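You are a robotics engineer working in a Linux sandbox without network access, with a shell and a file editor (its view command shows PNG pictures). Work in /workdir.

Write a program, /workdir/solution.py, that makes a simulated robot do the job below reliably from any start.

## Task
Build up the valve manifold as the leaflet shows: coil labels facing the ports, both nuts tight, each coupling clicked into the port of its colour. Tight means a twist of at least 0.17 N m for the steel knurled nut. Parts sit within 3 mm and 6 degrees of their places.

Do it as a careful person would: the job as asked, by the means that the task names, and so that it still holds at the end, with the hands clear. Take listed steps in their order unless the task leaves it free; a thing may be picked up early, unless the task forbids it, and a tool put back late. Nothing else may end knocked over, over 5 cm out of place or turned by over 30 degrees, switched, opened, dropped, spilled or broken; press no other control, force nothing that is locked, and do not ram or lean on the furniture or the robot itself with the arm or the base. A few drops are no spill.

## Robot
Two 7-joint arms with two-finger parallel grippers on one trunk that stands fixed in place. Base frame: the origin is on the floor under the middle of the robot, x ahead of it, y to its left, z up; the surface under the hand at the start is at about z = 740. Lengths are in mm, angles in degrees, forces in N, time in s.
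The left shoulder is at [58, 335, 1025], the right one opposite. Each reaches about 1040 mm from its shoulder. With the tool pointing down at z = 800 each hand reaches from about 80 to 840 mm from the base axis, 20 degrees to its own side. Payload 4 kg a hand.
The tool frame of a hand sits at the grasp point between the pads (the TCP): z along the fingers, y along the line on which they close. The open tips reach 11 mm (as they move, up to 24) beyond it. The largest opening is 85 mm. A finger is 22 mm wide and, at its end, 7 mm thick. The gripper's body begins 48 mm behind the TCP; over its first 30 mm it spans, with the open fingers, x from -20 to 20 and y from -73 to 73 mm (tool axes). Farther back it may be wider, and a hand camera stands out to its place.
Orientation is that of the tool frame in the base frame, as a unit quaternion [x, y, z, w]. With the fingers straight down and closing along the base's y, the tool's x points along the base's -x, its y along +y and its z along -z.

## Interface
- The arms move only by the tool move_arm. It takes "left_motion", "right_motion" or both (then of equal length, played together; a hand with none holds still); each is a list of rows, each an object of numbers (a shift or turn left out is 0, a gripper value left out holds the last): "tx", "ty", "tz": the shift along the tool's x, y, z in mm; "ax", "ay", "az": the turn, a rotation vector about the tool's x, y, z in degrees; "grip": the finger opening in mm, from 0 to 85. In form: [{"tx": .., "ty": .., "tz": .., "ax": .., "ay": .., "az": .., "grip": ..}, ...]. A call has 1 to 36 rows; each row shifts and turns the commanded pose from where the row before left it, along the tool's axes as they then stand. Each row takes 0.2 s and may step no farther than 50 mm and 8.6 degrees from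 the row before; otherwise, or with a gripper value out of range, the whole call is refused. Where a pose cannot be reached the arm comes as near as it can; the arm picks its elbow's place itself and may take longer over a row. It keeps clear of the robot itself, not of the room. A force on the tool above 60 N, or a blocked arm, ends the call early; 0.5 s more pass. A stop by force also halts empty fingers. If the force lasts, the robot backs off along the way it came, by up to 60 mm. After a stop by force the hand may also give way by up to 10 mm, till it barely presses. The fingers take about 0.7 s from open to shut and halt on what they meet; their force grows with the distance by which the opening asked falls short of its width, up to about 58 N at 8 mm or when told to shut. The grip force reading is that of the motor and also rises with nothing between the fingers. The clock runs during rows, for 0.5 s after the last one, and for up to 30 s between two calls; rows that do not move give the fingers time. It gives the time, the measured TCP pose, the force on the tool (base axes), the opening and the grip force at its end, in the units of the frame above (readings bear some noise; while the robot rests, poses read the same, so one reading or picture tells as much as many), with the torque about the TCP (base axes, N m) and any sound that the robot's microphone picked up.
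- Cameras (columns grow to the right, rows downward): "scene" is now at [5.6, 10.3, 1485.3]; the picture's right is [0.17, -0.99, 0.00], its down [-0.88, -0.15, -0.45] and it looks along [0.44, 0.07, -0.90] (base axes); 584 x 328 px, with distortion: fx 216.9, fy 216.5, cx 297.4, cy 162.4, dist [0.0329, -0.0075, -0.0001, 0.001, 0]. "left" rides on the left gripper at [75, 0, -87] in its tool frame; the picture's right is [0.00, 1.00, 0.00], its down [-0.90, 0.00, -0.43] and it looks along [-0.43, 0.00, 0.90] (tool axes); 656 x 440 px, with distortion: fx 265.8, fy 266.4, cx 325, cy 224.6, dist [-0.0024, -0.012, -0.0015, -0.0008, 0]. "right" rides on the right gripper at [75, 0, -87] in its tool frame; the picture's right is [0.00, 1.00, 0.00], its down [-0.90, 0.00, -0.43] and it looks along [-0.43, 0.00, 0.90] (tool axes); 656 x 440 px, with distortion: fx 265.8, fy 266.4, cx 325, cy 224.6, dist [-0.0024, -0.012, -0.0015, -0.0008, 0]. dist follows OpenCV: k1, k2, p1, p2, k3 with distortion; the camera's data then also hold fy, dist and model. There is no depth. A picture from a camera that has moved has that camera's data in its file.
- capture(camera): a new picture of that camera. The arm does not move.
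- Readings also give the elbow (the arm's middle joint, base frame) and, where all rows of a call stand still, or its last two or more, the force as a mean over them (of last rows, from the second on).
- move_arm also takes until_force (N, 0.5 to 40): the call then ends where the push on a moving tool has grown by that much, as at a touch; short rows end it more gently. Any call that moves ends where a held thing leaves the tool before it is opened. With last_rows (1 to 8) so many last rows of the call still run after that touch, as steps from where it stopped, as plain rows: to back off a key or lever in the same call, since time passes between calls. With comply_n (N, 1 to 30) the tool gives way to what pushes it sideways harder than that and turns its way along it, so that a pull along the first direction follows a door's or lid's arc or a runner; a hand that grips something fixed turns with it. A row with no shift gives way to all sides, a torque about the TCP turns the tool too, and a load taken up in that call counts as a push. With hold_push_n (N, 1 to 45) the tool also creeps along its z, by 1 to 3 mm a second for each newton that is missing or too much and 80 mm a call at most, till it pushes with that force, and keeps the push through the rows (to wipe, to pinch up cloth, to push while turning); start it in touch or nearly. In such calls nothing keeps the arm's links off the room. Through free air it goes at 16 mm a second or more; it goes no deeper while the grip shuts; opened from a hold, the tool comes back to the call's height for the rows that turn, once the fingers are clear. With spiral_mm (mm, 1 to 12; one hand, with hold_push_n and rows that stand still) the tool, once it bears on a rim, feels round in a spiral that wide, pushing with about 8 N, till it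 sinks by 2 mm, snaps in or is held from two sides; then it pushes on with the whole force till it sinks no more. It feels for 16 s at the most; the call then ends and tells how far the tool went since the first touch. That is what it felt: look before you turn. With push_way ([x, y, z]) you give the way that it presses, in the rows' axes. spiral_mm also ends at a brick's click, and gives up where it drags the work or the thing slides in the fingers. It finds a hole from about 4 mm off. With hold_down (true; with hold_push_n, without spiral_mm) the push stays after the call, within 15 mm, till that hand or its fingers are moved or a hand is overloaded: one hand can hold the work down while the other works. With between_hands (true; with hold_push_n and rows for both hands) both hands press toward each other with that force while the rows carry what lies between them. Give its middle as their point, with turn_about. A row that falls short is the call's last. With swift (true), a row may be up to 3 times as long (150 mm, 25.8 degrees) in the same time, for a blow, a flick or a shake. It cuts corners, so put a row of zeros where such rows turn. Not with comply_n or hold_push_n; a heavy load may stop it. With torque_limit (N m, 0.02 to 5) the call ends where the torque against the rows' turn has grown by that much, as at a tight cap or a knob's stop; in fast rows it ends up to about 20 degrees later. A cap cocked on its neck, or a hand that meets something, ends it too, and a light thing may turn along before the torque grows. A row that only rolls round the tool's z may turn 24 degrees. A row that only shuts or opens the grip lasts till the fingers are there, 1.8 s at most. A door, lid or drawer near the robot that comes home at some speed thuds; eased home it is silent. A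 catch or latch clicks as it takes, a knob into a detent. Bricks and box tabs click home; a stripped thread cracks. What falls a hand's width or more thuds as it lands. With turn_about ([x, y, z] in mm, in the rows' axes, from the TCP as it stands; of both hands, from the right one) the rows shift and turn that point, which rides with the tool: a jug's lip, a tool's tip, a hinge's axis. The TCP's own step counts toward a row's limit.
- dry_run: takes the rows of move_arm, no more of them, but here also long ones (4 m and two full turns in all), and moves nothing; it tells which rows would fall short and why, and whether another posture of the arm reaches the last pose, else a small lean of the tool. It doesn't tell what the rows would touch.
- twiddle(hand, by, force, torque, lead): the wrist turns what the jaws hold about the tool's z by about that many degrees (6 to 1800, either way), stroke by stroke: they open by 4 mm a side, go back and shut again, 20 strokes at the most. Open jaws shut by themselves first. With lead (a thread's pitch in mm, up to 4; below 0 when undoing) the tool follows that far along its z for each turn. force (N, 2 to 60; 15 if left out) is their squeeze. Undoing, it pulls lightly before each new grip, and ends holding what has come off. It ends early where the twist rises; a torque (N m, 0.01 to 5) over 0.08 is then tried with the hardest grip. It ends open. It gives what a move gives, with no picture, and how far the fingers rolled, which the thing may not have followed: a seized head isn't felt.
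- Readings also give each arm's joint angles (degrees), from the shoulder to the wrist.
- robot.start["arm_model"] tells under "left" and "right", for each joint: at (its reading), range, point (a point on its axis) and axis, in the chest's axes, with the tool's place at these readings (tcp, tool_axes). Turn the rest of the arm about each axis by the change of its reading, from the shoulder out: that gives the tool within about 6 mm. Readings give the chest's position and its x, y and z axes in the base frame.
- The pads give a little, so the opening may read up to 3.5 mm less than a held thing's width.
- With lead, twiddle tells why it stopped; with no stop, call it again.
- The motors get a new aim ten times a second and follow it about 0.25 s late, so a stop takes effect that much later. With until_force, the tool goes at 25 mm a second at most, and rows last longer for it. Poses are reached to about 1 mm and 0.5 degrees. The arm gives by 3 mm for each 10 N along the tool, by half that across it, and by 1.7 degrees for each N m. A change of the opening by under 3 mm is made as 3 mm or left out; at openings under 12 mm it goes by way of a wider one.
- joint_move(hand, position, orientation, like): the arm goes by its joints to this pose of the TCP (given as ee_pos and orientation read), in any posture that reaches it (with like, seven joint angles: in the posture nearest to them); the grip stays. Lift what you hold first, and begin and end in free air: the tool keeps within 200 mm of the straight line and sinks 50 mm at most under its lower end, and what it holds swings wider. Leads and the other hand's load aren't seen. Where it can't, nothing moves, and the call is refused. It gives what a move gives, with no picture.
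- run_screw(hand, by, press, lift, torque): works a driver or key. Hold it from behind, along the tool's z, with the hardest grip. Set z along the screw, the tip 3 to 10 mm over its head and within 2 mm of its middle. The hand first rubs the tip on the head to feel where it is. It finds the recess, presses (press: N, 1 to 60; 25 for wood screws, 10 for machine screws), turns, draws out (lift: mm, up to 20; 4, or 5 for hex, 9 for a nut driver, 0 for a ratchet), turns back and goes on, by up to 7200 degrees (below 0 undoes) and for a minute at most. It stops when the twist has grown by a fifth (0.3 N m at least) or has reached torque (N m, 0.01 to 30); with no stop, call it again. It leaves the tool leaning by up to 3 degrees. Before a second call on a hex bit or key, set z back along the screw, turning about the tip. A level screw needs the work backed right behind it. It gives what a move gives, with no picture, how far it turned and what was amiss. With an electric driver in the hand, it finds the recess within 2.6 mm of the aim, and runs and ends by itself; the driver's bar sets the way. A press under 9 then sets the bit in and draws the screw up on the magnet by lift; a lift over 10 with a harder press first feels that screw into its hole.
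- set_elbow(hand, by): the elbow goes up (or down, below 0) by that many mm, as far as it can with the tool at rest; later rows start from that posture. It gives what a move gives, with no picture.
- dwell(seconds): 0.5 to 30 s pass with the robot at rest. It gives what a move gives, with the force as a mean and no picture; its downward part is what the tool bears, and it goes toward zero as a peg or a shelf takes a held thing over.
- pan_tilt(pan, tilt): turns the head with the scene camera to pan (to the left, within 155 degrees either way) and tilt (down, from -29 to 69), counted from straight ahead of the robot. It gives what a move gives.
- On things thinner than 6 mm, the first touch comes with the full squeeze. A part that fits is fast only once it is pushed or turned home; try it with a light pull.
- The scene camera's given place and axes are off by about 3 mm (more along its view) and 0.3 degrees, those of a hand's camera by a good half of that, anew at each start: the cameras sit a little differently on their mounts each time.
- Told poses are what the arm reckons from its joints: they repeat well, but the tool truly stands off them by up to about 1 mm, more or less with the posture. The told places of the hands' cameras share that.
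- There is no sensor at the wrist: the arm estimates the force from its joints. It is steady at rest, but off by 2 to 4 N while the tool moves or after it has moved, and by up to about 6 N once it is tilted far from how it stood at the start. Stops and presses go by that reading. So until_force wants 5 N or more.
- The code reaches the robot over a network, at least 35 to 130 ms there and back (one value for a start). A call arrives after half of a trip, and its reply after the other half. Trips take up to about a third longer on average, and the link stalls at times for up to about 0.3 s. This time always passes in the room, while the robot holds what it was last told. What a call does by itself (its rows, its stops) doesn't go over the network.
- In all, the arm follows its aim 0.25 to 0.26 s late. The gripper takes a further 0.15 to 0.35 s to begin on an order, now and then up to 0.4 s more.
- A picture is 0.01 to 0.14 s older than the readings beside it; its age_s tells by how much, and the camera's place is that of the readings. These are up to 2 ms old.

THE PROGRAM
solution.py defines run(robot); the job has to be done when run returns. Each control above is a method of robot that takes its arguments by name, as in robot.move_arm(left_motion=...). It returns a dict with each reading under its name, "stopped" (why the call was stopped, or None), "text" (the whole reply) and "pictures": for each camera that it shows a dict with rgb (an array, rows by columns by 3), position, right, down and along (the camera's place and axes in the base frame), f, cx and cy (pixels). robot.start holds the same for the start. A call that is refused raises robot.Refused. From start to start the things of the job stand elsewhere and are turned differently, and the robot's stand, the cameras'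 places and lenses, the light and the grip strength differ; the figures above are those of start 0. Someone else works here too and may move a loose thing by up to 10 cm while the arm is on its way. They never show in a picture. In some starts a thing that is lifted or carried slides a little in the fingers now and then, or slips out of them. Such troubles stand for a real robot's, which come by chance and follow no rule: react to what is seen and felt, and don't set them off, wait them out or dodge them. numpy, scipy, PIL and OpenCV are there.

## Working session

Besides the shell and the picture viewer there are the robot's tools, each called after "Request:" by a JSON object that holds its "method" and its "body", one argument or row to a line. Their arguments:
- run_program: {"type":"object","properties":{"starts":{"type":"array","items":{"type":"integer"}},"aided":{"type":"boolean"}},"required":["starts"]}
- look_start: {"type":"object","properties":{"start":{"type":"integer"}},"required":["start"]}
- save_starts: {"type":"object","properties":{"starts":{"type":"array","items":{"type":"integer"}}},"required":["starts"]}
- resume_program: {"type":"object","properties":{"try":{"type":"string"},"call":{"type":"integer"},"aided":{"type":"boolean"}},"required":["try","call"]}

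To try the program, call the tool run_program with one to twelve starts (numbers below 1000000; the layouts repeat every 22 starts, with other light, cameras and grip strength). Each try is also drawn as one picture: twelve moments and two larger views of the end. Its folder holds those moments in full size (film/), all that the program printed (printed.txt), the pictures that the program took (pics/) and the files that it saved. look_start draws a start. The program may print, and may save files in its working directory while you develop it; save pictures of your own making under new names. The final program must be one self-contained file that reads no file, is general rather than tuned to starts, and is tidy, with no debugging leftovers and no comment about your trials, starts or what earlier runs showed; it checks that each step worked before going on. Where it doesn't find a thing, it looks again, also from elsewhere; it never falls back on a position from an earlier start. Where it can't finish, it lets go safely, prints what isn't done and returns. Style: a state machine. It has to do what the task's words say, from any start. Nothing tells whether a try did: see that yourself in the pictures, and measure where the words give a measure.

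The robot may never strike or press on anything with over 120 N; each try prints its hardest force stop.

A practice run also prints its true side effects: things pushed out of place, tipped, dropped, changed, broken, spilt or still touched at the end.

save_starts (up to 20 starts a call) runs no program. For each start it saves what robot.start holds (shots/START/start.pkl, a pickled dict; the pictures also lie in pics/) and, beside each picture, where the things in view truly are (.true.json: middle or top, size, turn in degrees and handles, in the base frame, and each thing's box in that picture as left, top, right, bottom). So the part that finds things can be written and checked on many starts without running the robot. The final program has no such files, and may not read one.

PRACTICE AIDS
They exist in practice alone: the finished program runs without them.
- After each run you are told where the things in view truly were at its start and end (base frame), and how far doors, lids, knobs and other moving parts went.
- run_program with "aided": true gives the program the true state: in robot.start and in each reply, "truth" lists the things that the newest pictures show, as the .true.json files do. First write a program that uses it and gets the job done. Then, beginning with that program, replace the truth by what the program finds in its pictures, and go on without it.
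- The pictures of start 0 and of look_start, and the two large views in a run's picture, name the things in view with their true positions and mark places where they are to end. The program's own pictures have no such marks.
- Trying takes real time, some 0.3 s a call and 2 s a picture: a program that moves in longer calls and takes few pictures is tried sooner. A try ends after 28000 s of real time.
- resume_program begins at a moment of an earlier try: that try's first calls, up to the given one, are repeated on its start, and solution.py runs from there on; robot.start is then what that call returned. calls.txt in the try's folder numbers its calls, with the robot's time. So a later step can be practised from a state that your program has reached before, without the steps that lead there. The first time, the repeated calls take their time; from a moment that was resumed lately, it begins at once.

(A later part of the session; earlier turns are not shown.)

```bash
cd /workdir; wc src/*.py; cat src/70_job.py
```

```text
    14     56    437 src/00_head.py
   214   1110   9209 src/10_geometry.py
    55    357   2561 src/20_gripper.py
   144   1014   7527 src/30_parts.py
   254   1652  13573 src/40_vision.py
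   240   1697  14313 src/45_bench.py
   254   1389  12115 src/50_arm.py
   145    988   8054 src/55_travel.py
   260   1843  14172 src/60_plan.py
   439   2163  20280 src/70_job.py
  2019  12269 102241 total
# ---------------------------------------------------------------- the job

SURVEY_XS, SURVEY_YS = (380, 510, 640), (-570, -400, -230, -60, 110, 280)
OVERTRAVEL = 8.0                    # a part is sent this far past its place, so that it is sure to land
TAPS = sorted(grid(np.arange(-3, 4) * 1.8, (-1.5, 0, 1.5), [0]), key=lambda tap: norm(tap * (1, 1.9, 0)))[:17]
ENOUGH_EVIDENCE = 0.2
NUT_TORQUE = 0.3                    # N m; tight is 0.17
CLICK_FORCE = 45.0                  # N, the most that a push fit needs
MOST_HITCHES, MOST_MOVES = 10, 25   # in one task


def square(point, half):
    return point[:2] - half, point[:2] + half


@dataclass(eq=False)
class Slot:
    """A part's place on the manifold."""
    kind: Kind
    seat: np.ndarray
    stand_off: float = 0.0          # how far above the seat the part is set on, to be screwed or pushed home
    proud: float = 0.0              # how far above the seat it stands now
    thing: Thing = None

    @property
    def place(self):
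        return shift(z=self.proud if self.thing else self.stand_off) @ self.seat


@dataclass(eq=False)
class Task:
    verb: str
    slot: Slot
    first_state: object
    hitches: int = 0
    moves: int = 0
    done: bool = False


class Job:
    """The state machine: each state is a method that returns the next state."""

    def __init__(self, robot):
        link = Link(robot)
        self.arms = [Arm(link, "left"), Arm(link, "right")]
        self.bench = Bench()
        self.pilot = Pilot(self.arms, self.bench)
        self.planner = Planner(self.arms, self.bench)
        self.tasks = [Task("find the manifold", None, self.survey)]
        self.slots = []
        self.gone = []              # things that are no longer where they were
        self.transfer = None
        self.reach = None           # where a hand last went down among the parts
        self.load = None            # the part in the hand, in the tool's frame

    @property
    def task(self):
        return next((task for task in self.tasks if not task.done), None)

    @property
    def slot(self):
        return self.task.slot

    def run(self):
        state = self.resume
        while state:
            try:
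                state = state()
            except Hitch as hitch:
                print(f"Hitch: {hitch}")
                self.task.hitches += 1
                state = self.recover if self.task.hitches < 1.5 * MOST_HITCHES else self.finish

    def resume(self):
        if not self.task or self.task.hitches > MOST_HITCHES or self.task.moves > MOST_MOVES:
            return self.finish
        return self.search if self.gone else self.task.first_state

    def next_task(self):
        self.task.done, self.planner.failures, self.bench.clutter = True, [], []
        return self.resume

    # -- finding things

    def survey(self):
        bench, views = self.bench, []
        for offset in ((0, 0, 0), (-60, -80, 0)):
            views += self.pilot.look_over(grid(SURVEY_XS, SURVEY_YS, [bench.height]) + offset)
            for arm in self.arms:
                arm.camera.pose = MOUNT
                calibrate(arm.camera, [view for view in views if view.camera is arm.camera][:6], arm.opening)
            bench.find_manifold(views)
            if bench.manifold:
                break
        else:
            raise Hitch("the manifold is not to be seen")
        bench.find_leaflet(views)
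        self.pilot.mark_lanes()
        views += self.pilot.look_over(grid([bench.area[1][0] - 110], SURVEY_YS, [bench.height]))
        self.sift(views, bench.area, tidy=True)
        self.list_tasks()
        return self.next_task

    def list_tasks(self):
        """The leaflet's steps, in its order."""
        block = self.bench.manifold[0].pose
        stack = [Slot(kind, block @ shift(0, y, z) @ turn(-90 * Z))
                 for kind, z in ((PLUNGER, -14), (TUBE, -5), (COIL, 0)) for y in STATIONS]
        stack.append(Slot(BAR, block @ shift(z=36) @ turn(90 * Z)))
        first, second = (Slot(NUT, block @ shift(0, y, 48), stand_off=6.2) for y in STUDS)
        couplings = [Slot(kind, block @ shift(PORT_X, self.bench.ports[kind.colour], -11.5), stand_off=8) for kind in COUPLINGS]
        self.slots = [*stack, first, second, *couplings]
        self.tasks += [Task("fit", slot, self.choose) for slot in stack]
        self.tasks += [Task("fit", first, self.choose), Task("run down", first, self.run_down), Task("fit", second, self.choose)]
        self.tasks += [Task("tighten", slot, self.tighten) for slot in (second, first, second)]
        for slot in couplings:
            self.tasks += [Task("fit", slot, self.choose), Task("click in", slot, self.press)]
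        self.tasks.append(Task("check the assembly", None, self.inspect))

    def sift(self, views, area, tidy=False):
        """Seeks the missing things in the views, and looks closer at those in doubt; after a mishap, that is all of them."""
        for thing in self.bench.seek(views, area, GOOD_MATCH if tidy else np.inf, tidy):
            if thing.kind in self.bench.missing() and self.bench.has_room_for(thing):
                nearby = square(thing.middle, thing.shape.reach + (110 if tidy else 35))
                self.bench.seek(self.pilot.look_round(thing, 190), nearby, FAIR_MATCH, tidy)

    def lose(self, thing):
        """Notes that a thing is no longer where it was."""
        self.bench.things = [other for other in self.bench.things if other is not thing]
        self.gone.append(thing)

    def doubt_coils(self, spot):
        """Has the bare coils near the spot looked at again: something that fell there may have turned them on their tubes."""
        if not any(slot.thing for slot in self.slots if slot.kind is BAR):
            for task in self.tasks:
                task.done &= not (task.slot and task.slot.kind is COIL and norm(task.slot.seat[:3, 3] - spot) < 140)

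    def search(self):
        """Looks for what is missing: round where it was last, then all over the bench. It may have knocked other things."""
        bench = self.bench
        if self.gone:
            last = np.r_[self.gone.pop().middle[:2], bench.height]
            points, area, then = last + ring(80, 5), square(last, 200), self.search
            self.doubt_coils(last)
        else:
            (near, right), (far, left) = area = bench.area
            points = grid(np.linspace(near + 90, far - 90, 5), np.linspace(right + 70, left - 70, 7), [bench.height])
            points, then = points + ring(40, 5)[self.task.hitches % 5], self.resume
        if bench.missing():
            views = self.pilot.look_over(points, 235)
            bench.review(views, area, FAIR_MATCH)
            self.sift(views, area)
        return then

    # -- moving a part

    def choose(self):
        if self.slot.thing:
            return self.examine
        kind = self.slot.kind
        self.transfer = self.planner.next_transfer(kind, self.slot.place)
        if not self.transfer:
            self.bench.clutter = [thing for thing in self.bench.loose() if thing.kind is kind]
            for thing in self.bench.clutter:
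                self.lose(thing)
            raise Hitch(f"no {kind.name} is found within reach")
        self.task.moves += 1
        return self.approach if self.transfer.thing.sure else self.identify

    def identify(self):
        """Finds out from close by which end of a part is which."""
        thing = self.transfer.thing
        for distance in (150, 165, 180):
            self.bench.orient(thing, self.pilot.look_round(thing, distance))
            self.expect(thing)
            if thing.evidence > ENOUGH_EVIDENCE:
                break
        thing.sure = True
        return self.choose

    @property
    def least_match(self):
        """Under this a thing counts as gone; it sinks with each hitch, in case the thing only shows badly."""
        return POOR_MATCH * 0.85 ** self.task.hitches

    def expect(self, thing):
        if thing.match < self.least_match * thing.kind.plainness:
            self.lose(thing)
            raise Hitch(f"the {thing.kind.name} is not where it was")

    def look_about(self):
        """Takes a picture, and checks that the things near the hand are where they were."""
        view = self.reach.arm.look(self.load)
        self.gone += self.bench.review([view], square(self.reach.tool[:3, 3], 125), self.least_match)
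        return view

    def hover(self, reach):
        self.pilot.travel(reach.arm, reach.tool, HOVER, self.load, None if self.load else reach.opening)
        self.reach = reach
        return self.look_about()

    def approach(self):
        thing, pick = self.transfer.thing, self.transfer.pick
        arm, hold = pick.arm, inverse(thing.pose) @ pick.tool
        views = [self.hover(pick)]
        if self.gone:
            raise Hitch(f"the {self.gone[0].kind.name} is not where it was")
        for height in (25, 0):
            self.bench.pinpoint(thing, views)
            self.expect(thing)
            if self.planner.room(shift(z=2) @ thing.pose @ hold, pick.opening, self.bench.obstacles(but=thing)).min() < -1:
                raise Hitch(f"there is no room for the fingers at the {thing.kind.name}")
            if arm.lower(shift(z=height) @ thing.pose @ hold, step=5) > 2.5:
                raise Hitch(f"the fingers met something over the {thing.kind.name}")
            views.append(arm.look())
        self.bench.pinpoint(thing, views)
        if thing.kind.plainness == 1:
            self.expect(thing)
        pick.tool = thing.pose @ hold
        return self.grasp

    def grasp(self):
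        thing, pick = self.transfer.thing, self.transfer.pick
        self.bench.things.remove(thing)
        self.load = Body(thing.shape, inverse(pick.grasp.hold))
        pick.arm.grip(0)
        if not self.holds_part():
            if pick.arm.opening < 3 and thing.kind.colour == "steel":
                self.bench.clutter.append(copy(thing))
            raise Hitch(f"the fingers missed the {thing.kind.name}")
        miss = inverse(pick.arm.pose) @ pick.tool           # the pads take up what there is of it across them
        self.load.pose = twist((miss[0, 3], 0, miss[2, 3], 0, rotvec(miss)[1], 0)) @ self.load.pose
        pick.arm.lift(HOVER)
        return self.carry

    def holds_part(self):
        pick = self.transfer.pick
        return abs(pick.arm.opening - pick.grasp.width) < (14 if pick.grasp.skewed else 2.5)

    def carry(self):
        put, kind = self.transfer.put, self.transfer.thing.kind
        view = self.hover(put)
        if not self.holds_part():
            raise Hitch(f"the {kind.name} has slipped out")
        if not self.transfer.home:
            return self.put_down
        if kind.lead_in < 10 and has_slid(view):            # so short a way in can't be felt without knowing the grasp
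            raise Hitch(f"the {kind.name} has slid in the fingers")
        put.tool = self.bench.as_seen(put.tool @ inverse(put.grasp.hold), view) @ put.grasp.hold
        return self.insert

    def descend(self, height):
        """Brings the part in the hand to just over that height above its goal; returns the tool's pose at the goal."""
        put = self.transfer.put
        goal = put.tool @ inverse(self.load.pose @ put.grasp.hold)
        for spare in (10, 5):
            put.arm.move(shift(z=height + spare) @ goal, step=12)
        return goal

    def put_down(self):
        thing, put = self.transfer.thing, self.transfer.put
        put.arm.lower(shift(z=-OVERTRAVEL) @ self.descend(0), step=2)
        self.let_go(put.tool @ inverse(put.grasp.hold))
        thing.sure = thing.evidence > 2 * ENOUGH_EVIDENCE
        self.look_about()
        return self.resume

    def insert(self):
        """Lowers the part into its place; where it lands on a rim, it is tried again a little to one side."""
        thing, arm, slot = self.transfer.thing, self.transfer.put.arm, self.slot
        goal = self.descend(thing.kind.lead_in)
        for tap in apply(turn((heading(goal[:3, 1]) - 90) * Z), TAPS):
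            short = arm.lower(shift(*tap - OVERTRAVEL * Z) @ goal, step=2) - OVERTRAVEL
            if short < 2 - OVERTRAVEL and slot.stand_off:
                thing.sure, thing.evidence = False, -ENOUGH_EVIDENCE
                raise Hitch(f"the {thing.kind.name} goes in too far, as if it were upside down")
            if short < thing.kind.drop_in:
                slot.thing, slot.proud, thing.fitted = thing, slot.stand_off, True
                self.let_go(slot.place)
                return self.verify
            arm.lift(arm.pose[2, 3] - arm.aim[2, 3] + 5)
        raise Hitch(f"the {thing.kind.name} does not go into its place")

    def let_go(self, pose):
        """Eases the push, opens the fingers and rises, leaving the part at that pose."""
        thing, put = self.transfer.thing, self.transfer.put
        put.arm.follow([shift(z=put.arm.pose[2, 3] - put.arm.aim[2, 3]) @ put.arm.aim])
        put.arm.grip(put.opening)
        thing.pose, self.load = pose, None
        self.bench.things.append(thing)
        put.arm.lift(HOVER)

    def sits(self, slot, views, rises=(0,)):
        """Whether the views show the slot's part in its place; and the part as they show it."""
        place = self.bench.as_seen(slot.place, views[0]) if views else slot.place
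        part = self.bench.on_axis(slot.thing, place, views, rises)
        off = inverse(place) @ part.pose
        part.pose = slot.place @ off
        return part.match > FAIR_MATCH and off[2, 3] < 2.8 + slot.proud / 5 and abs(rotvec(off)[2]) < 4.5, part

    def verify(self):
        return self.next_task if self.sits(self.slot, [self.reach.arm.look()])[0] else self.examine

    def examine(self):
        """Looks from all sides at a part that may not be in its place. If it isn't, the work on it is done again."""
        slot, thing = self.slot, self.slot.thing
        sits, part = self.sits(slot, self.pilot.look_round(thing), np.arange(0, 22, 3) - slot.proud)
        if sits:
            return self.next_task
        if part.match > FAIR_MATCH and self.task.first_state != self.choose:
            slot.proud, thing.pose = max(0, part.pose[2, 3] - slot.seat[2, 3]), part.pose
            raise Hitch(f"the {thing.kind.name} stands {slot.proud:.1f} mm over its seat")
        slot.thing, thing.fitted, thing.pose = None, False, part.pose
        for task in self.tasks:
            task.done &= task.slot is not slot
        if part.match <= FAIR_MATCH:
            self.lose(thing)
        raise Hitch(f"the {thing.kind.name} does not sit in its place")

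    # -- fastening

    def come_down_on(self, grasp):
        """Brings the open fingers down round the part in the slot, leaning if it does; returns the arm."""
        slot = self.slot
        reach = cheapest(self.planner.reaches([grasp], slot.kind, slot.place, self.bench.obstacles(but=slot.thing)))
        if not reach:
            raise Hitch(f"the {slot.kind.name} can't be reached from above")
        view, hold = self.hover(reach), inverse(slot.place) @ reach.tool
        place = self.bench.as_seen(slot.place, view)
        lean = rotvec(inverse(place) @ self.bench.on_axis(slot.thing, place, [view]).pose)
        reach.tool, goal = place @ hold, place @ turn(lean * (norm(lean) > 4)) @ hold
        reach.arm.move(shift(z=22) @ goal, step=12)
        if reach.arm.lower(goal, step=4) > 4:
            raise Hitch(f"the fingers met something over the {slot.kind.name}")
        return reach.arm

    def turn_nut(self, arm, way):
        """Turns the nut down by about that many mm; tells whether it got tight.

        The hand creeps with each new grip, so it is set back on the nut after every few strokes."""
        slot, lowest = self.slot, self.reach.tool[:3, 3] - self.slot.proud * Z
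        for _ in range(9):
            rolled, tight = arm.twiddle(min(600, way / THREAD_PITCH * 360), NUT_TORQUE)
            way -= rolled / 360 * THREAD_PITCH
            slot.proud = 0 if tight else max(0, slot.proud - rolled / 360 * THREAD_PITCH)
            if tight or way < 0.2:
                break
            arm.grip(NUT_GRASP.width + 12)
            arm.move(shift(*lowest + slot.proud * Z - arm.aim[:3, 3]) @ arm.aim, step=3)
        slot.thing.pose = slot.place
        arm.lift(HOVER)
        return tight

    def run_down(self):
        """Leaves the nut a little short of the bar, which would tip if one nut were tight before the other is on."""
        self.turn_nut(self.come_down_on(NUT_GRASP), max(0.1, self.slot.proud - 0.7))
        return self.verify

    def tighten(self):
        if not self.turn_nut(self.come_down_on(NUT_GRASP), self.slot.proud + 3):
            raise Hitch("the nut does not get tight")
        return self.verify

    def press(self):
        """The finger tips, shut on the barb, stand the coupling upright and push on its shoulder till it clicks."""
        arm = self.come_down_on(BARB_GRASP)
        arm.grip(0)
        on_barb, clicked = abs(arm.opening - BARB_GRASP.width) < 3, False
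        if on_barb:
            arm.move(self.reach.tool, step=4)
            clicked = arm.push(CLICK_FORCE + 6)
        arm.grip(self.reach.opening)
        arm.lift(HOVER)
        if on_barb and not clicked and self.task.hitches < 3:
            raise Hitch(f"the {self.slot.kind.name} did not click")
        self.slot.proud, self.slot.thing.pose = 0, self.slot.seat
        return self.verify if clicked else self.examine

    # -- ending

    def inspect(self):
        views = self.pilot.look_over([apply(self.bench.manifold[0].pose, (PORT_X, y, 20)) for y in (110, 35, -35, -110)], 200)
        for slot in self.slots:
            if slot.kind not in (PLUNGER, TUBE) and not self.sits(slot, views)[0]:
                print(f"A {slot.kind.name} does not seem to sit in its place.")
        return self.next_task

    def back_off(self):
        """Raises any hand that is down among the parts."""
        for arm in self.arms:
            if not self.pilot.is_clear(arm, [arm.pose], self.load, margin=15):
                arm.lift(HOVER)

    def recover(self):
        """Gets the hands free and clear. A part still held is put down; one that fell is looked for."""
        transfer = self.transfer
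        if transfer:
            self.planner.failures.append(transfer.pick)
        if self.load and self.holds_part():
            self.back_off()
            aside = self.planner.set_aside(transfer.thing, [transfer.pick]) if transfer.home or transfer.put is transfer.pick else None
            self.transfer = aside or Transfer(0, transfer.thing, transfer.pick, transfer.pick, False)
            return self.carry
        if self.load:
            thing, arm = transfer.thing, transfer.pick.arm
            thing.pose, self.load = arm.pose @ self.load.pose, None
            arm.grip(min(transfer.pick.opening, transfer.put.opening))
            if transfer.home and norm((thing.pose - self.slot.place)[:2, 3]) < 12:
                self.slot.thing, self.slot.proud, thing.fitted = thing, self.slot.stand_off, True
                thing.pose = self.slot.place
                self.bench.things.append(thing)
                self.back_off()
                return self.examine
            self.lose(thing)
        elif self.reach and self.reach.arm.opening < self.reach.opening - 5:
            self.reach.arm.grip(self.reach.opening)
        self.back_off()
        return self.search if self.slots and self.task.hitches <= MOST_HITCHES else self.resume

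    def finish(self):
        """Lets go of what is still held, takes the hands away and tells how far the job got."""
        with suppress(Hitch):
            if self.load:
                arm = self.transfer.pick.arm
                arm.lower(shift(z=self.bench.height - arm.aim[2, 3]) @ arm.aim, step=4)
                self.let_go(arm.pose @ self.load.pose)
        for arm in self.arms:
            with suppress(Hitch):
                self.back_off()
                self.pilot.park(arm)
        for task in self.tasks:
            if not task.done:
                print(f"Not done: {task.verb} {task.slot.kind.name if task.slot else ''}")
        if not self.task:
            print("The manifold is built up.")


def run(robot):
    Job(robot).run()
```

```bash
cd /workdir; sed -n 25,60p runs/023_start219/log.txt | cut -c1-220 | grep -v "^ *#"; echo ......; sed -n 150,180p runs/023_start219/log.txt | cut -c1-220
```

```text
 seek 24 15s missing ['red coupling', 'blue coupling'] doubts blue coupling[734.5,-54.2,748.0]/90:0.50 red coupling[602.4,-113.1,748.0]/90:0.48 | last plunger[623.0,-279.2,758.3]/0:0.65 plunger[926.9,105.2,745.0]/90:0.59
......
   #108 t=205.3  l {7} p=[870.3,43.3,806.6] yaw=-182.9 tilt=29.8 F=[-1.5,-0.2,-1.8] T=[-0.2,-0.56,0.0] o=85.1 g=0.1 j=[29,74,41,33,-48,51,-4] rt=1.2
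   #109 capture left pic40
   #110 t=207.1  l {5} p=[815.3,45.2,806.9] yaw=-183.3 tilt=30.0 F=[-1.3,0.1,-0.1] T=[-0.13,-0.51,-0.04] o=85.1 g=0.1 j=[35,66,39,56,-53,41,8] rt=1.0
   #111 capture left pic41
 orient 4 plunger[925.1,104.9,744.9]/90:0.34 ev 0.39 
== choose fit plunger
 plan 3s plunger[925.1,104.9,744.9]/90:0.34 home=False  left w36 lean 45/0 cost 10.0,6.9 to [440.5,-133.1,768.5]
== approach fit plunger
   #112 t=213.6  l {11} p=[816.2,45.4,985.9] yaw=-183.3 tilt=30.0 F=[-1.1,0.1,-0.5] T=[-0.11,-0.4,-0.01] o=52.4 g=0.0 j=[34,57,46,41,-45,63,-3] rt=3.6
   #113 t=216.9 joint_move l {position: [440.0,220.0,1010.27],like: [16.87,14.31,0.0,96.72,-0.0,68.98,3.15],orientation: [0.98,-0.17,-0.0,-0.0]} p=[439.7,220.2,1010.1] yaw=-200.0 tilt=0.2 F=[-2.0,-0.4,0.8] T=[0.03,-0.34,
   #114 t=220.8 joint_move l {position: [911.14,104.44,984.15],like: [10.34,63.29,-38.35,36.57,64.04,51.21,-45.45],orientation: [0.92,0.01,0.38,-0.01]} p=[910.9,104.6,983.8] yaw=-178.0 tilt=45.1 F=[-0.4,0.5,0.0] T=[-0.27
   #115 t=223.4  l {10} p=[911.1,104.0,824.9] yaw=-178.6 tilt=45.0 F=[-0.3,0.5,-0.9] T=[-0.21,-0.62,-0.14] o=52.4 g=0.1 j=[11,71,-26,47,70,35,-63] rt=1.6
   #116 capture left pic42
 review gone: | ok: plun:0.68
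 pinpoint plunger[925.4,104.9,744.9]/90:0.48 moved [0.0,0.0,0.0]
   #117 t=225.9  l {9,until_force: 12.0} p=[911.5,104.6,789.7] yaw=-178.5 tilt=45.0 F=[-1.0,-0.1,0.4] T=[-0.14,-0.37,0.28] o=52.4 g=0.1 j=[12,74,-24,47,72,32,-66] rt=1.6
 lower short 0.5 lat [0.0,0.0]
   #118 capture left pic43
 pinpoint plunger[925.3,105.0,744.9]/90:0.46 moved [-0.1,0.1,-0.0]
   #119 t=228.2  l {7,until_force: 12.0} p=[911.1,104.6,765.8] yaw=-178.6 tilt=45.1 F=[-2.5,0.5,1.8] T=[-0.26,-0.42,0.14] o=52.4 g=0.1 j=[13,75,-22,47,73,30,-69] rt=1.6
 lower short 1.7 lat [-0.3,0.1]
   #120 capture left pic44
 pinpoint plunger[925.2,105.0,744.8]/90:0.28 moved [-0.1,0.0,-0.1]
== grasp fit plunger
   #121 t=230.0  l {1} p=[911.4,104.7,764.9] yaw=-178.4 tilt=45.1 F=[-1.7,0.3,-0.6] T=[-0.22,-0.44,0.06] o=0.0 g=37.0 j=[13,75,-21,47,73,30,-69] rt=1.4
Hitch: the fingers missed the plunger
== recover fit plunger
   #122 t=231.6  l {1} p=[911.5,104.7,765.3] yaw=-178.4 tilt=45.2 F=[-2.0,-0.1,-0.6] T=[-0.16,-0.46,0.11] o=52.7 g=0.0 j=[13,75,-21,47,73,30,-69] rt=0.9
   #123 t=233.4  l {6} p=[911.3,104.3,825.4] yaw=-178.4 tilt=45.0 F=[-0.6,-0.9,-1.1] T=[-0.15,-0.59,0.08] o=52.7 g=0.1 j=[12,71,-26,47,71,35,-63] rt=1.1
== search fit plunger
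   #124 t=239.6  l {25} p=[918.7,133.6,848.0] yaw=8.6 tilt=45.1 F=[-1.8,0.3,-2.7] T=[-0.2,-0.88,-0.01] o=85.1 g=0.1 j=[-4,73,-51,50,79,34,111] rt=3.5
```

```bash
cd /workdir; cat src/45_bench.py
```

```text
# ---------------------------------------------------------------- what is on the bench

CELL = 3.0                          # of the grids on which things are sought
PROBE_HEIGHT = 6.0                  # each part is solid at this height, however it lies
WORK_AREA = (290, -680), (900, 400)
POOR_MATCH, FAIR_MATCH, GOOD_MATCH = 0.3, 0.42, 0.52        # shares of a thing's contour that lie on edges


def calibrate(camera, views, opening):
    """Sets the camera's place on its hand from where it sees the pads."""
    pads, views = Body(pad_shape(opening), np.eye(4)), [copy(view) for view in views]
    for view in views:
        view.tool, view.hand = np.eye(4), []
    shifts = grid(*[np.arange(-9, 9.1, 1.5)] * 3)
    camera.pose = shift(*-shifts[support(pads, views, (), shifts, slack=1).argmax()]) @ camera.pose
    adjust([Play([camera], camera.pose, (3, 3, 3, 0, 0, 0.05))], list(product(views, [pads])), (), (3, 2, 2))
    return support(pads, views, ())[0]


def patches(cells, mask):
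    """The cells of each connected patch of the mask."""
    count, labels = cv2.connectedComponents(np.uint8(mask))
    cells, labels = cells[mask], labels[mask]
    return [cells[labels == label] for label in range(1, count)]


def footprint(body):
    """A filter that averages over the cells well inside a body that rests at the origin."""
    span = np.arange(-(body.shape.reach // CELL), body.shape.reach // CELL + 1) * CELL
    inside = body.distance(grid(span, span, [PROBE_HEIGHT + 0.5])) < -0.9
    return inside.reshape(len(span), -1) / inside.sum()


def marking(thing, views, others):
    """The credit for a thing's marks, where the views show them."""
    return sum(0.2 * colour_shares(apply(thing.pose, points), views, others)[colour].mean() for colour, points in thing.kind.marks)


class Bench:
    """What is known of the bench, the manifold and the parts."""

    def __init__(self):
        self.height, self.wall = 740.0, 490.0
        self.manifold, self.ports = [], {}
        self.leaflet = []
        self.area = WORK_AREA
        self.things = []
        self.clutter = []           # what looked like a part, but may be something else

    def obstacles(self, but=None):
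        return [body for body in self.manifold + self.leaflet + self.things + self.clutter if body is not but]

    def loose(self):
        return [thing for thing in self.things if not thing.fitted and thing.kind is not HOLDER]

    def missing(self):
        return [kind for kind in KINDS for _ in range(kind.count - sum(thing.kind is kind for thing in self.things))]

    def has_room_for(self, thing):
        """Whether a thing can be there. It may lean on the manifold's foot, and a plunger may stand in the holder."""
        if any(body.distance(thing.middle[None]) < (13 if body.shape is LEAFLET else 2) for body in self.manifold + self.leaflet):
            return False
        in_pocket = thing.kind is PLUNGER and abs(thing.lowest - self.height - HOLDER_POCKETS[0, 2]) < 1
        rises = {BLOCK: 8, HOLDER.shape: 13 * in_pocket}
        return not any(Body(thing.shape, shift(z=rises.get(body.shape, 0)) @ thing.pose).overlaps(body) for body in self.obstacles())

    def colour_maps(self, views, area, height, shelves=()):
        """A grid at that height over the bench and the shelves, and for each colour the share of views that show it there."""
        xs, ys = (np.arange(low, high, CELL) for low, high in zip(*area))
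        cells = grid(xs, ys, [self.height + height])
        for shelf, top in product(shelves, self.height + np.array([FOOT_HEIGHT, HOLDER_HEIGHT, BLOCK_HEIGHT])):
            cells[shelf.distance(cells * (1, 1, 0) + (top - 1) * Z) < 0, 2] = top + height
        shares = colour_shares(cells, views, self.obstacles())
        return cells.reshape(len(xs), -1, 3), {colour: share.reshape(len(xs), -1) for colour, share in shares.items()}

    def find_manifold(self, views):
        """Looks for the three coloured rings in a row."""
        cells, shares = self.colour_maps(views, WORK_AREA, BLOCK_HEIGHT)
        spots = [[(patch.mean(0), colour) for patch in patches(cells, cv2.blur(shares[colour], (7, 7)) > 0.3)]
                 for colour in PORT_COLOURS]
        found = []
        for trio in product(*spots):
            for row in permutations(trio):
                (left, middle, right), colours = zip(*row)
                if abs(norm(left - right) - 2 * STATIONS[0]) < 12 and norm(left + right - 2 * middle) < 16:
                    block = Body(BLOCK, shift(*middle) @ turn((heading(left - right) - 90) * Z) @ shift(-PORT_X))
                    near = best_views(views, middle, (), 8)
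                    adjust([Play([block], block.pose, (4, 4, 4, 0, 0, 3))], list(product(near, [block])), (), (5, 3, 2))
                    found.append((support(block, near, ())[0], block, colours))
        score, block, colours = max(found, key=lambda entry: entry[0], default=(0, None, None))
        if score > 0.55:
            self.manifold = [block] + [Body(STUD, block.pose @ shift(y=y)) for y in STUDS]
            self.ports = dict(zip(colours, STATIONS))
            self.height, self.wall = block.pose[2, 3] - BLOCK_HEIGHT, block.pose[1, 3] + 700
            self.area = block.pose[:2, 3] + (-380, -520), block.pose[:2, 3] + (260, 540)

    def find_leaflet(self, views):
        """It stands behind the manifold."""
        middle = self.manifold[0].pose @ shift(215, 0, -BLOCK_HEIGHT)
        near = sorted(views, key=lambda view: norm((view.eye - middle[:3, 3]) * (1, 0.5, 1)))[:10]
        shifts, found = grid(np.arange(-100, 101, 3), np.arange(-160, 161, 5), [0]), []
        for spin in np.arange(-21, 21.1, 1.5):
            leaflet = Body(LEAFLET, middle @ turn(spin * Z))
            scores = support(leaflet, near, (), shifts, slack=3)
            found.append((scores.max(), Body(LEAFLET, shift(*shifts[scores.argmax()]) @ leaflet.pose)))
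        score, leaflet = max(found, key=lambda entry: entry[0])
        self.leaflet = [leaflet] * bool(score > FAIR_MATCH)

    def guesses(self, kind, rest, views, cells, share):
        """Likely poses of things that rest in this way, the best first: the colour is right and the outline meets edges."""
        period, spots = kind.period(rest), []
        tiles = cells[..., 0] // 36 * 1000 + cells[..., 1] // 36
        for spin in np.linspace(0, period, max(1, period // (3 if kind.shape.reach > 60 else 15)), endpoint=False):
            stance = turn(spin * Z) @ rest
            covered = cv2.filter2D(share, -1, footprint(Thing(kind, stance))) > (0.7 if kind.colour == "steel" else 0.45)
            spots += [(stance, cells[covered & (tiles == tile)] - PROBE_HEIGHT * Z) for tile in np.unique(tiles[covered])]
        if kind is PLUNGER and rest is kind.rests[0]:
            spots += [(rest, pocket[None]) for holder in self.things if holder.kind is HOLDER
                      for pocket in apply(holder.pose, HOLDER_POCKETS)]
        near = lru_cache(None)(lambda *place: best_views(views, np.array(place), (), 4))
        found = []
        for stance, places in spots:
            middle = np.round(places.mean(0) / 12) * 12
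            scores = support(Thing(kind, shift(*middle) @ stance), near(*middle), (), places - middle, slack=2.5)
            found.append((scores.max(), Thing(kind, shift(*places[scores.argmax()]) @ stance)))
        return [thing for score, thing in sorted(found, key=lambda entry: -entry[0]) if score > 0.3]

    def settle(self, thing, views):
        """Fits the place and heading of a thing at rest to the views, and notes how well it matches them.

        The arms' reckonings differ a little, so it is fitted for each camera by itself, that of the first view last."""
        others, matches = self.obstacles(but=thing), []
        for camera in reversed(dict.fromkeys(view.camera for view in views)):
            own = [view for view in views if view.camera is camera]
            adjust([thing.play(3, 0, 8)], list(product(own, [thing])), others, (4, 3, 2))
            matches += [support(thing, own, others)[0]] * len(own)
        thing.match = np.mean(matches or 0) + marking(thing, views, others)

    def candidates(self, kind, views, cells, share, tidy):
        """Things of a kind that the views seem to show, the best match first."""
        wanted, found, good = self.missing().count(kind), [], 0
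        for rest in kind.rests:
            good *= tidy
            guesses = self.guesses(kind, rest, views, cells, share) if good < wanted else []
            for _ in range(wanted + 3):
                if not guesses or good >= wanted:
                    break
                rivals = [thing for thing in guesses if norm(thing.middle - guesses[0].middle) < 20][:8]
                for thing in rivals:
                    self.settle(thing, best_views(views, thing.middle, ()))
                best = max(rivals, key=lambda thing: thing.match)
                if self.has_room_for(best):
                    found.append(best)
                    good += best.match > GOOD_MATCH
                guesses = [thing for thing in guesses[1:] if not thing.overlaps(best)]
        return sorted(found, key=lambda thing: -thing.match)

    def seek(self, views, area, least_match, tidy):
        """Adds the missing things that the views show, and returns those that are worth a closer look.

        On a tidy bench nothing lies on the block or the holder, and the usual way to rest is trusted if it matches."""
        shelves = [] if tidy else self.manifold[:1] + [thing for thing in self.things if thing.kind is HOLDER]
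        cells, shares = self.colour_maps(views, area, PROBE_HEIGHT, shelves)
        doubts = []
        for kind in dict.fromkeys(self.missing()):
            if kind.colour == "steel":          # it shows by its edges alone
                views = [view.without(self.obstacles()) for view in views]
                cells, shares = self.colour_maps(views, area, PROBE_HEIGHT, shelves)
            for thing in self.candidates(kind, views, cells, shares[kind.colour], tidy):
                if kind is COIL and not tidy:
                    thing.sure, thing.evidence = False, 0.0
                if kind in self.missing() and self.has_room_for(thing):
                    (self.things if thing.match > least_match else doubts).append(thing)
        return sorted((thing for thing in doubts if thing.match > POOR_MATCH), key=lambda thing: -thing.match)

    def review(self, views, area, least_match):
        """Fits the loose things in the area afresh, and strikes off and returns those that are no longer there."""
        gone, shifts = [], grid(np.arange(-4, 4.1), np.arange(-4, 4.1), [0])
        for thing in self.things:
            if thing.fitted or norm(np.clip(thing.middle[:2], *area) - thing.middle[:2]) > thing.shape.reach:
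                continue
            others = self.obstacles(but=thing)
            near = [view for view in best_views(views, thing.middle, (), 4) if view.shows(thing, others)]
            if near:
                before = support(thing, near, others)[0], thing.pose
                scores = support(thing, near, others, shifts, slack=1) - 0.02 * norm(shifts, axis=1)
                thing.pose = shift(*shifts[scores.argmax()]) @ thing.pose
                self.settle(thing, near)
                if thing.match < before[0] - 0.05:
                    thing.match, thing.pose = before
                if thing.match < least_match * thing.kind.plainness:
                    gone.append(thing)
        self.things = [thing for thing in self.things if thing not in gone]
        return gone

    def pinpoint(self, thing, views):
        """Fits a thing to close views of one camera, and notes how well it matches the last of them."""
        others = self.obstacles(but=thing)
        adjust([thing.play(1.5, 0.5, 3)], list(product(views, [thing])), others, (3, 2, 2))
        thing.match = support(thing, views[-1:], others)[0]

    def orient(self, thing, views):
        """Weighs which way round the views show a thing, and turns it to the likelier way."""
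        others, rivals, merits = self.obstacles(but=thing), (thing, thing.end_for_end()), []
        for rival in rivals:
            adjust([rival.play(3, 0.5, 8)], list(product(views, [rival])), others, (4, 3, 2))
            rival.match = support(rival, views, others)[0]
            merits.append(0.0)
            for view in views:
                fit = copy(rival)
                if abs(fit.pose[2, 2]) < 0.9:
                    adjust([fit.play(1.5, 0.5, 3)], [(view, fit)], others, (2, 2))
                if fit.kind is COIL:
                    merits[-1] += 0.2 * lettering(fit, view, others)
                else:
                    merits[-1] += sharpness(fit, [view], others) + marking(fit, [view], others)
        evidence = thing.evidence + merits[0] - merits[1]
        best = rivals[int(evidence < 0)]
        thing.pose, thing.match, thing.evidence = best.pose, best.match, abs(evidence)

    def on_axis(self, thing, place, views, rises=(0,)):
        """The fitted thing as the views show it, sought at these heights over its place, however it may lean or be turned."""
        others, kind = self.obstacles(but=thing), thing.kind
        misfits = grid([0], [0], rises, *[range(-most, most + 1, 4) for most in kind.looseness])
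        scores = [support(Thing(kind, place @ twist(misfit)), views, others, slack=1)[0] for misfit in misfits]
        part = Thing(kind, place @ twist(misfits[np.argmax(scores - 0.004 * norm(misfits, axis=1))]))
        spread = 0.5, 0.5, 2, *np.where(kind.looseness, 3, 0.7)
        adjust([Play([part], part.pose, spread)], list(product(views, [part])), others, (4, 3, 2))
        part.match = support(part, views, others)[0]
        return part

    def as_seen(self, pose, view):
        """A pose on the manifold, corrected by where this view shows the manifold."""
        bodies = [copy(body) for body in self.manifold]
        adjust([Play(bodies, shift(*pose[:3, 3]), (1.5, 1.5, 1, 0.1, 0.1, 0.2))], list(product([view], bodies)),
               bodies + self.things, (4, 3, 2))
        change = bodies[0].pose @ inverse(self.manifold[0].pose)
        return shift(*apply(change, pose[:3, 3])) @ turn(heading(change[:3, 0]) * Z) @ shift(*-pose[:3, 3]) @ pose
```

```bash
cd /workdir; grep -E "^ seek|^Hitch|^ plan" runs/023_start219/log.txt | cut -c1-330 | head -50
```

```text
 seek 24 15s missing ['red coupling', 'blue coupling'] doubts blue coupling[734.5,-54.2,748.0]/90:0.50 red coupling[602.4,-113.1,748.0]/90:0.48 | last plunger[623.0,-279.2,758.3]/0:0.65 plunger[926.9,105.2,745.0]/90:0.59
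 seek 4 0s missing [] doubts | last red coupling[602.1,-111.9,748.0]/90:0.57 blue coupling[734.7,-53.4,748.0]/90:0.57
 plan 4s plunger[623.0,-279.2,758.3]/0:0.65 home=True  right w10 lean 0/0 cost 0.1,5.4 to [717.3,-157.3,796.4]
 plan 3s plunger[552.1,9.8,758.3]/0:0.66 home=True  right w10 lean 0/0 cost 0.1,5.3 to [717.3,-211.3,796.4]
 plan 3s plunger[926.9,105.2,745.0]/90:0.59 home=False  left w36 lean 45/0 cost 10.0,6.9 to [440.5,-133.1,768.5]
 plan 3s plunger[925.1,104.9,744.9]/90:0.34 home=False  left w36 lean 45/0 cost 10.0,6.9 to [440.5,-133.1,768.5]
Hitch: the fingers missed the plunger
 seek 5 2s missing ['plunger'] doubts plunger[933.6,-1.6,745.0]/90:0.53 plunger[940.2,117.8,758.3]/0:0.37 | last plunger[717.3,-157.3,774.3]/0:0.63 plunger[717.3,-211.3,774.3]/0:0.68
 seek 4 1s missing [] doubts | last plunger[717.3,-211.3,774.3]/0:0.68 plunger[931.6,-23.1,745.0]/90:0.53
 plan 2s plunger[931.6,-23.1,745.0]/90:0.53 home=False  right w36 lean 45/0 cost 10.0,6.9 to [440.5,-133.1,768.5]
 plan 2s plunger[932.7,-22.9,745.3]/90:0.39 home=False  right w36 lean 45/0 cost 10.2,6.9 to [440.5,-133.1,768.5]
Hitch: the fingers missed the plunger
 seek 5 3s missing ['plunger'] doubts plunger[941.6,59.8,745.0]/90:0.51 plunger[944.0,78.7,745.0]/90:0.50 plunger[1006.9,82.3,758.3]/0:0.31 | last plunger[717.3,-157.3,774.3]/0:0.63 plunger[717.3,-211.3,774.3]/0:0.68
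 seek 4 1s missing [] doubts | last plunger[717.3,-211.3,774.3]/0:0.68 plunger[939.4,77.3,745.0]/90:0.49
 plan 2s nut[763.2,-227.1,748.8]/0:0.77 home=False  right w23 lean 0/0 cost 2.9,0.1 to [542.3,60.0,766.5]
 plan 2s nut[764.0,-227.2,748.6]/0:0.81 home=False  right w23 lean 0/0 cost 3.4,0.1 to [542.3,60.0,766.5]
 plan 2s None
Hitch: no plunger is found within reach
 seek 5 2s missing ['plunger'] doubts plunger[941.7,37.5,745.0]/90:0.46 plunger[943.0,119.8,758.3]/0:0.40 | last plunger[717.3,-211.3,774.3]/0:0.68 nut[542.1,60.1,748.8]/0:0.67
 seek 4 0s missing ['plunger'] doubts plunger[981.2,58.5,758.3]/0:0.30 | last plunger[717.3,-211.3,774.3]/0:0.68 nut[542.1,60.1,748.8]/0:0.67
 seek 4 1s missing [] doubts | last nut[542.1,60.1,748.8]/0:0.67 plunger[940.6,108.3,745.0]/90:0.58
 plan 2s None
Hitch: no plunger is found within reach
 seek 5 3s missing ['plunger'] doubts plunger[939.4,61.2,745.0]/90:0.51 plunger[939.4,34.1,745.0]/90:0.45 plunger[951.0,119.7,758.3]/0:0.42 | last plunger[717.3,-211.3,774.3]/0:0.68 nut[542.1,60.1,748.8]/0:0.67
 seek 4 1s missing ['plunger'] doubts plunger[967.2,91.3,745.0]/90:0.38 plunger[981.2,108.4,745.0]/90:0.32 | last plunger[717.3,-211.3,774.3]/0:0.68 nut[542.1,60.1,748.8]/0:0.67
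 seek 4 1s missing [] doubts | last nut[542.1,60.1,748.8]/0:0.67 plunger[937.2,-10.6,745.0]/90:0.46
 plan 2s plunger[937.2,-10.6,745.0]/90:0.46 home=False  right w36 lean 45/0 cost 15.2,8.0 to [440.5,-133.1,768.5]
 plan 2s plunger[938.3,-11.7,745.5]/90:0.37 home=False  right w36 lean 45/0 cost 14.3,8.0 to [440.5,-133.1,768.5]
Hitch: the fingers missed the plunger
 seek 5 3s missing ['plunger'] doubts plunger[951.8,71.6,745.0]/90:0.50 plunger[951.7,58.6,745.0]/90:0.47 | last plunger[717.3,-211.3,774.3]/0:0.68 nut[542.1,60.1,748.8]/0:0.67
 seek 4 1s missing [] doubts | last nut[542.1,60.1,748.8]/0:0.67 plunger[946.9,75.9,745.0]/90:0.51
 plan 2s None
Hitch: no plunger is found within reach
 seek 5 2s missing ['plunger'] doubts plunger[952.2,111.0,745.0]/90:0.64 plunger[951.3,121.2,758.3]/0:0.39 | last plunger[717.3,-211.3,774.3]/0:0.68 nut[542.1,60.1,748.8]/0:0.67
 seek 4 0s missing ['plunger'] doubts | last plunger[717.3,-211.3,774.3]/0:0.68 nut[542.1,60.1,748.8]/0:0.67
 seek 4 1s missing [] doubts | last nut[542.1,60.1,748.8]/0:0.67 plunger[948.7,110.0,745.0]/90:0.62
 plan 2s None
Hitch: no plunger is found within reach
 seek 5 3s missing ['plunger'] doubts plunger[946.9,75.0,745.0]/90:0.52 plunger[958.9,121.3,758.3]/0:0.40 plunger[1009.9,47.1,758.3]/0:0.33 | last plunger[717.3,-211.3,774.3]/0:0.68 nut[542.1,60.1,748.8]/0:0.67
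 seek 4 0s missing ['plunger'] doubts plunger[988.6,107.7,745.0]/90:0.31 | last plunger[717.3,-211.3,774.3]/0:0.68 nut[542.1,60.1,748.8]/0:0.67
 seek 4 1s missing [] doubts | last nut[542.1,60.1,748.8]/0:0.67 plunger[991.0,120.8,745.0]/90:0.43
 plan 1s plunger[991.0,120.8,745.0]/90:0.43 home=False  left w10 lean 45/45 cost 9.3,6.2 to [427.7,-118.5,766.1]
 plan 2s None
Hitch: no plunger is found within reach
 seek 5 3s missing ['plunger'] doubts plunger[948.7,63.3,745.0]/90:0.53 plunger[950.9,121.4,758.3]/0:0.35 | last plunger[717.3,-211.3,774.3]/0:0.68 nut[542.1,60.1,748.8]/0:0.67
 seek 4 1s missing [] doubts | last nut[542.1,60.1,748.8]/0:0.67 plunger[947.9,110.1,745.0]/90:0.51
 plan 3s plunger[947.9,110.1,745.0]/90:0.51 home=False  left w36 lean 45/0 cost 10.4,7.4 to [443.7,-131.3,768.5]
 plan 2s plunger[948.3,110.5,745.3]/90:0.35 home=False  left w36 lean 45/0 cost 10.5,7.4 to [443.7,-131.3,768.5]
Hitch: the fingers missed the plunger
 seek 5 2s missing ['plunger'] doubts plunger[957.3,60.5,745.0]/90:0.53 plunger[1034.4,49.8,758.3]/0:0.31 | last plunger[717.3,-211.3,774.3]/0:0.68 nut[542.1,60.1,748.8]/0:0.67
```

```bash
cd /workdir; cat dev/t_survey.py; cat dev/at.py; grep -i "leaflet" runs/023_start219/log.txt runs/022_start219/log.txt | cut -c1-300 | head; grep -n "LEAFLET" src/*.py
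```

```text
# replays the first seek of the survey; compares with the layout's true places
from core import *
import json
for run in sys.argv[1:]:
    R=Run(run); st=[s for s in R.S if s['things']][0]; B=R.bench(st); B.things=[]; n=int(run.split('start')[1])
    T=[t for f in glob.glob(f'shots/{n%22}/pics/*.true.json') for t in (lambda j: j if isinstance(j,list) else j['things'])(json.load(open(f)))]
    V=[R.view(c) for c in R.caps[:24]]; D=B.seek(V,B.area,GOOD_MATCH,True)
    real=lambda x: any(TRUE_KINDS.get(t['name']) is x.kind and norm(x.middle-t['centre'])<9 for t in T)
    f=lambda x: f"{x.kind.name[:4]}{'' if real(x) else '?'+str(x.middle[:2].astype(int).tolist())}:{x.match:.2f}"
    cast=[np.ptp([v.grey/v.grey.mean() for v in V if v.camera is c],axis=0).max().round(2) for c in R.cams.values()]
    print(n,*cast,'ghost',*[f(x) for x in B.things if not real(x)],'| miss',*[k.name[:4] for k in B.missing()],'| doubt',*map(f,D[:3]))
# usage: at.py "run:fromcall:x,y,z:halfsize" ... -> view/a.png, the two nearest clear views of each point
from core import *
cols=[]
for a in sys.argv[1:]:
    run,n,p,h=a.split(':'); R=Run(run); p=np.array(eval(p),float); V=[R.view(c) for c in R.caps if c>=int(n)][:12] if 0 else [R.view(c) for c in [c for c in R.caps if c>=int(n)][:12]]
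    ims=[]
    for v in (best_views(V,p,(),2)*2)[:2]:
        c=v.project(p); r=int(float(h)*v.scale(p)); im=cv2.getRectSubPix(v.rgb[...,::-1].copy(),(2*r,2*r),(float(c.real),float(c.imag))); ims.append(cv2.resize(im,(320,320),interpolation=cv2.INTER_CUBIC))
    cols.append(np.vstack(ims))
cv2.imwrite('view/a.png',np.hstack(cols))
src/30_parts.py:103:LEAFLET = leaflet_shape()
src/45_bench.py:61:        if any(body.distance(thing.middle[None]) < (13 if body.shape is LEAFLET else 2) for body in self.manifold + self.leaflet):
src/45_bench.py:103:            leaflet = Body(LEAFLET, middle @ turn(spin * Z))
src/45_bench.py:105:            found.append((scores.max(), Body(LEAFLET, shift(*shifts[scores.argmax()]) @ leaflet.pose)))
```

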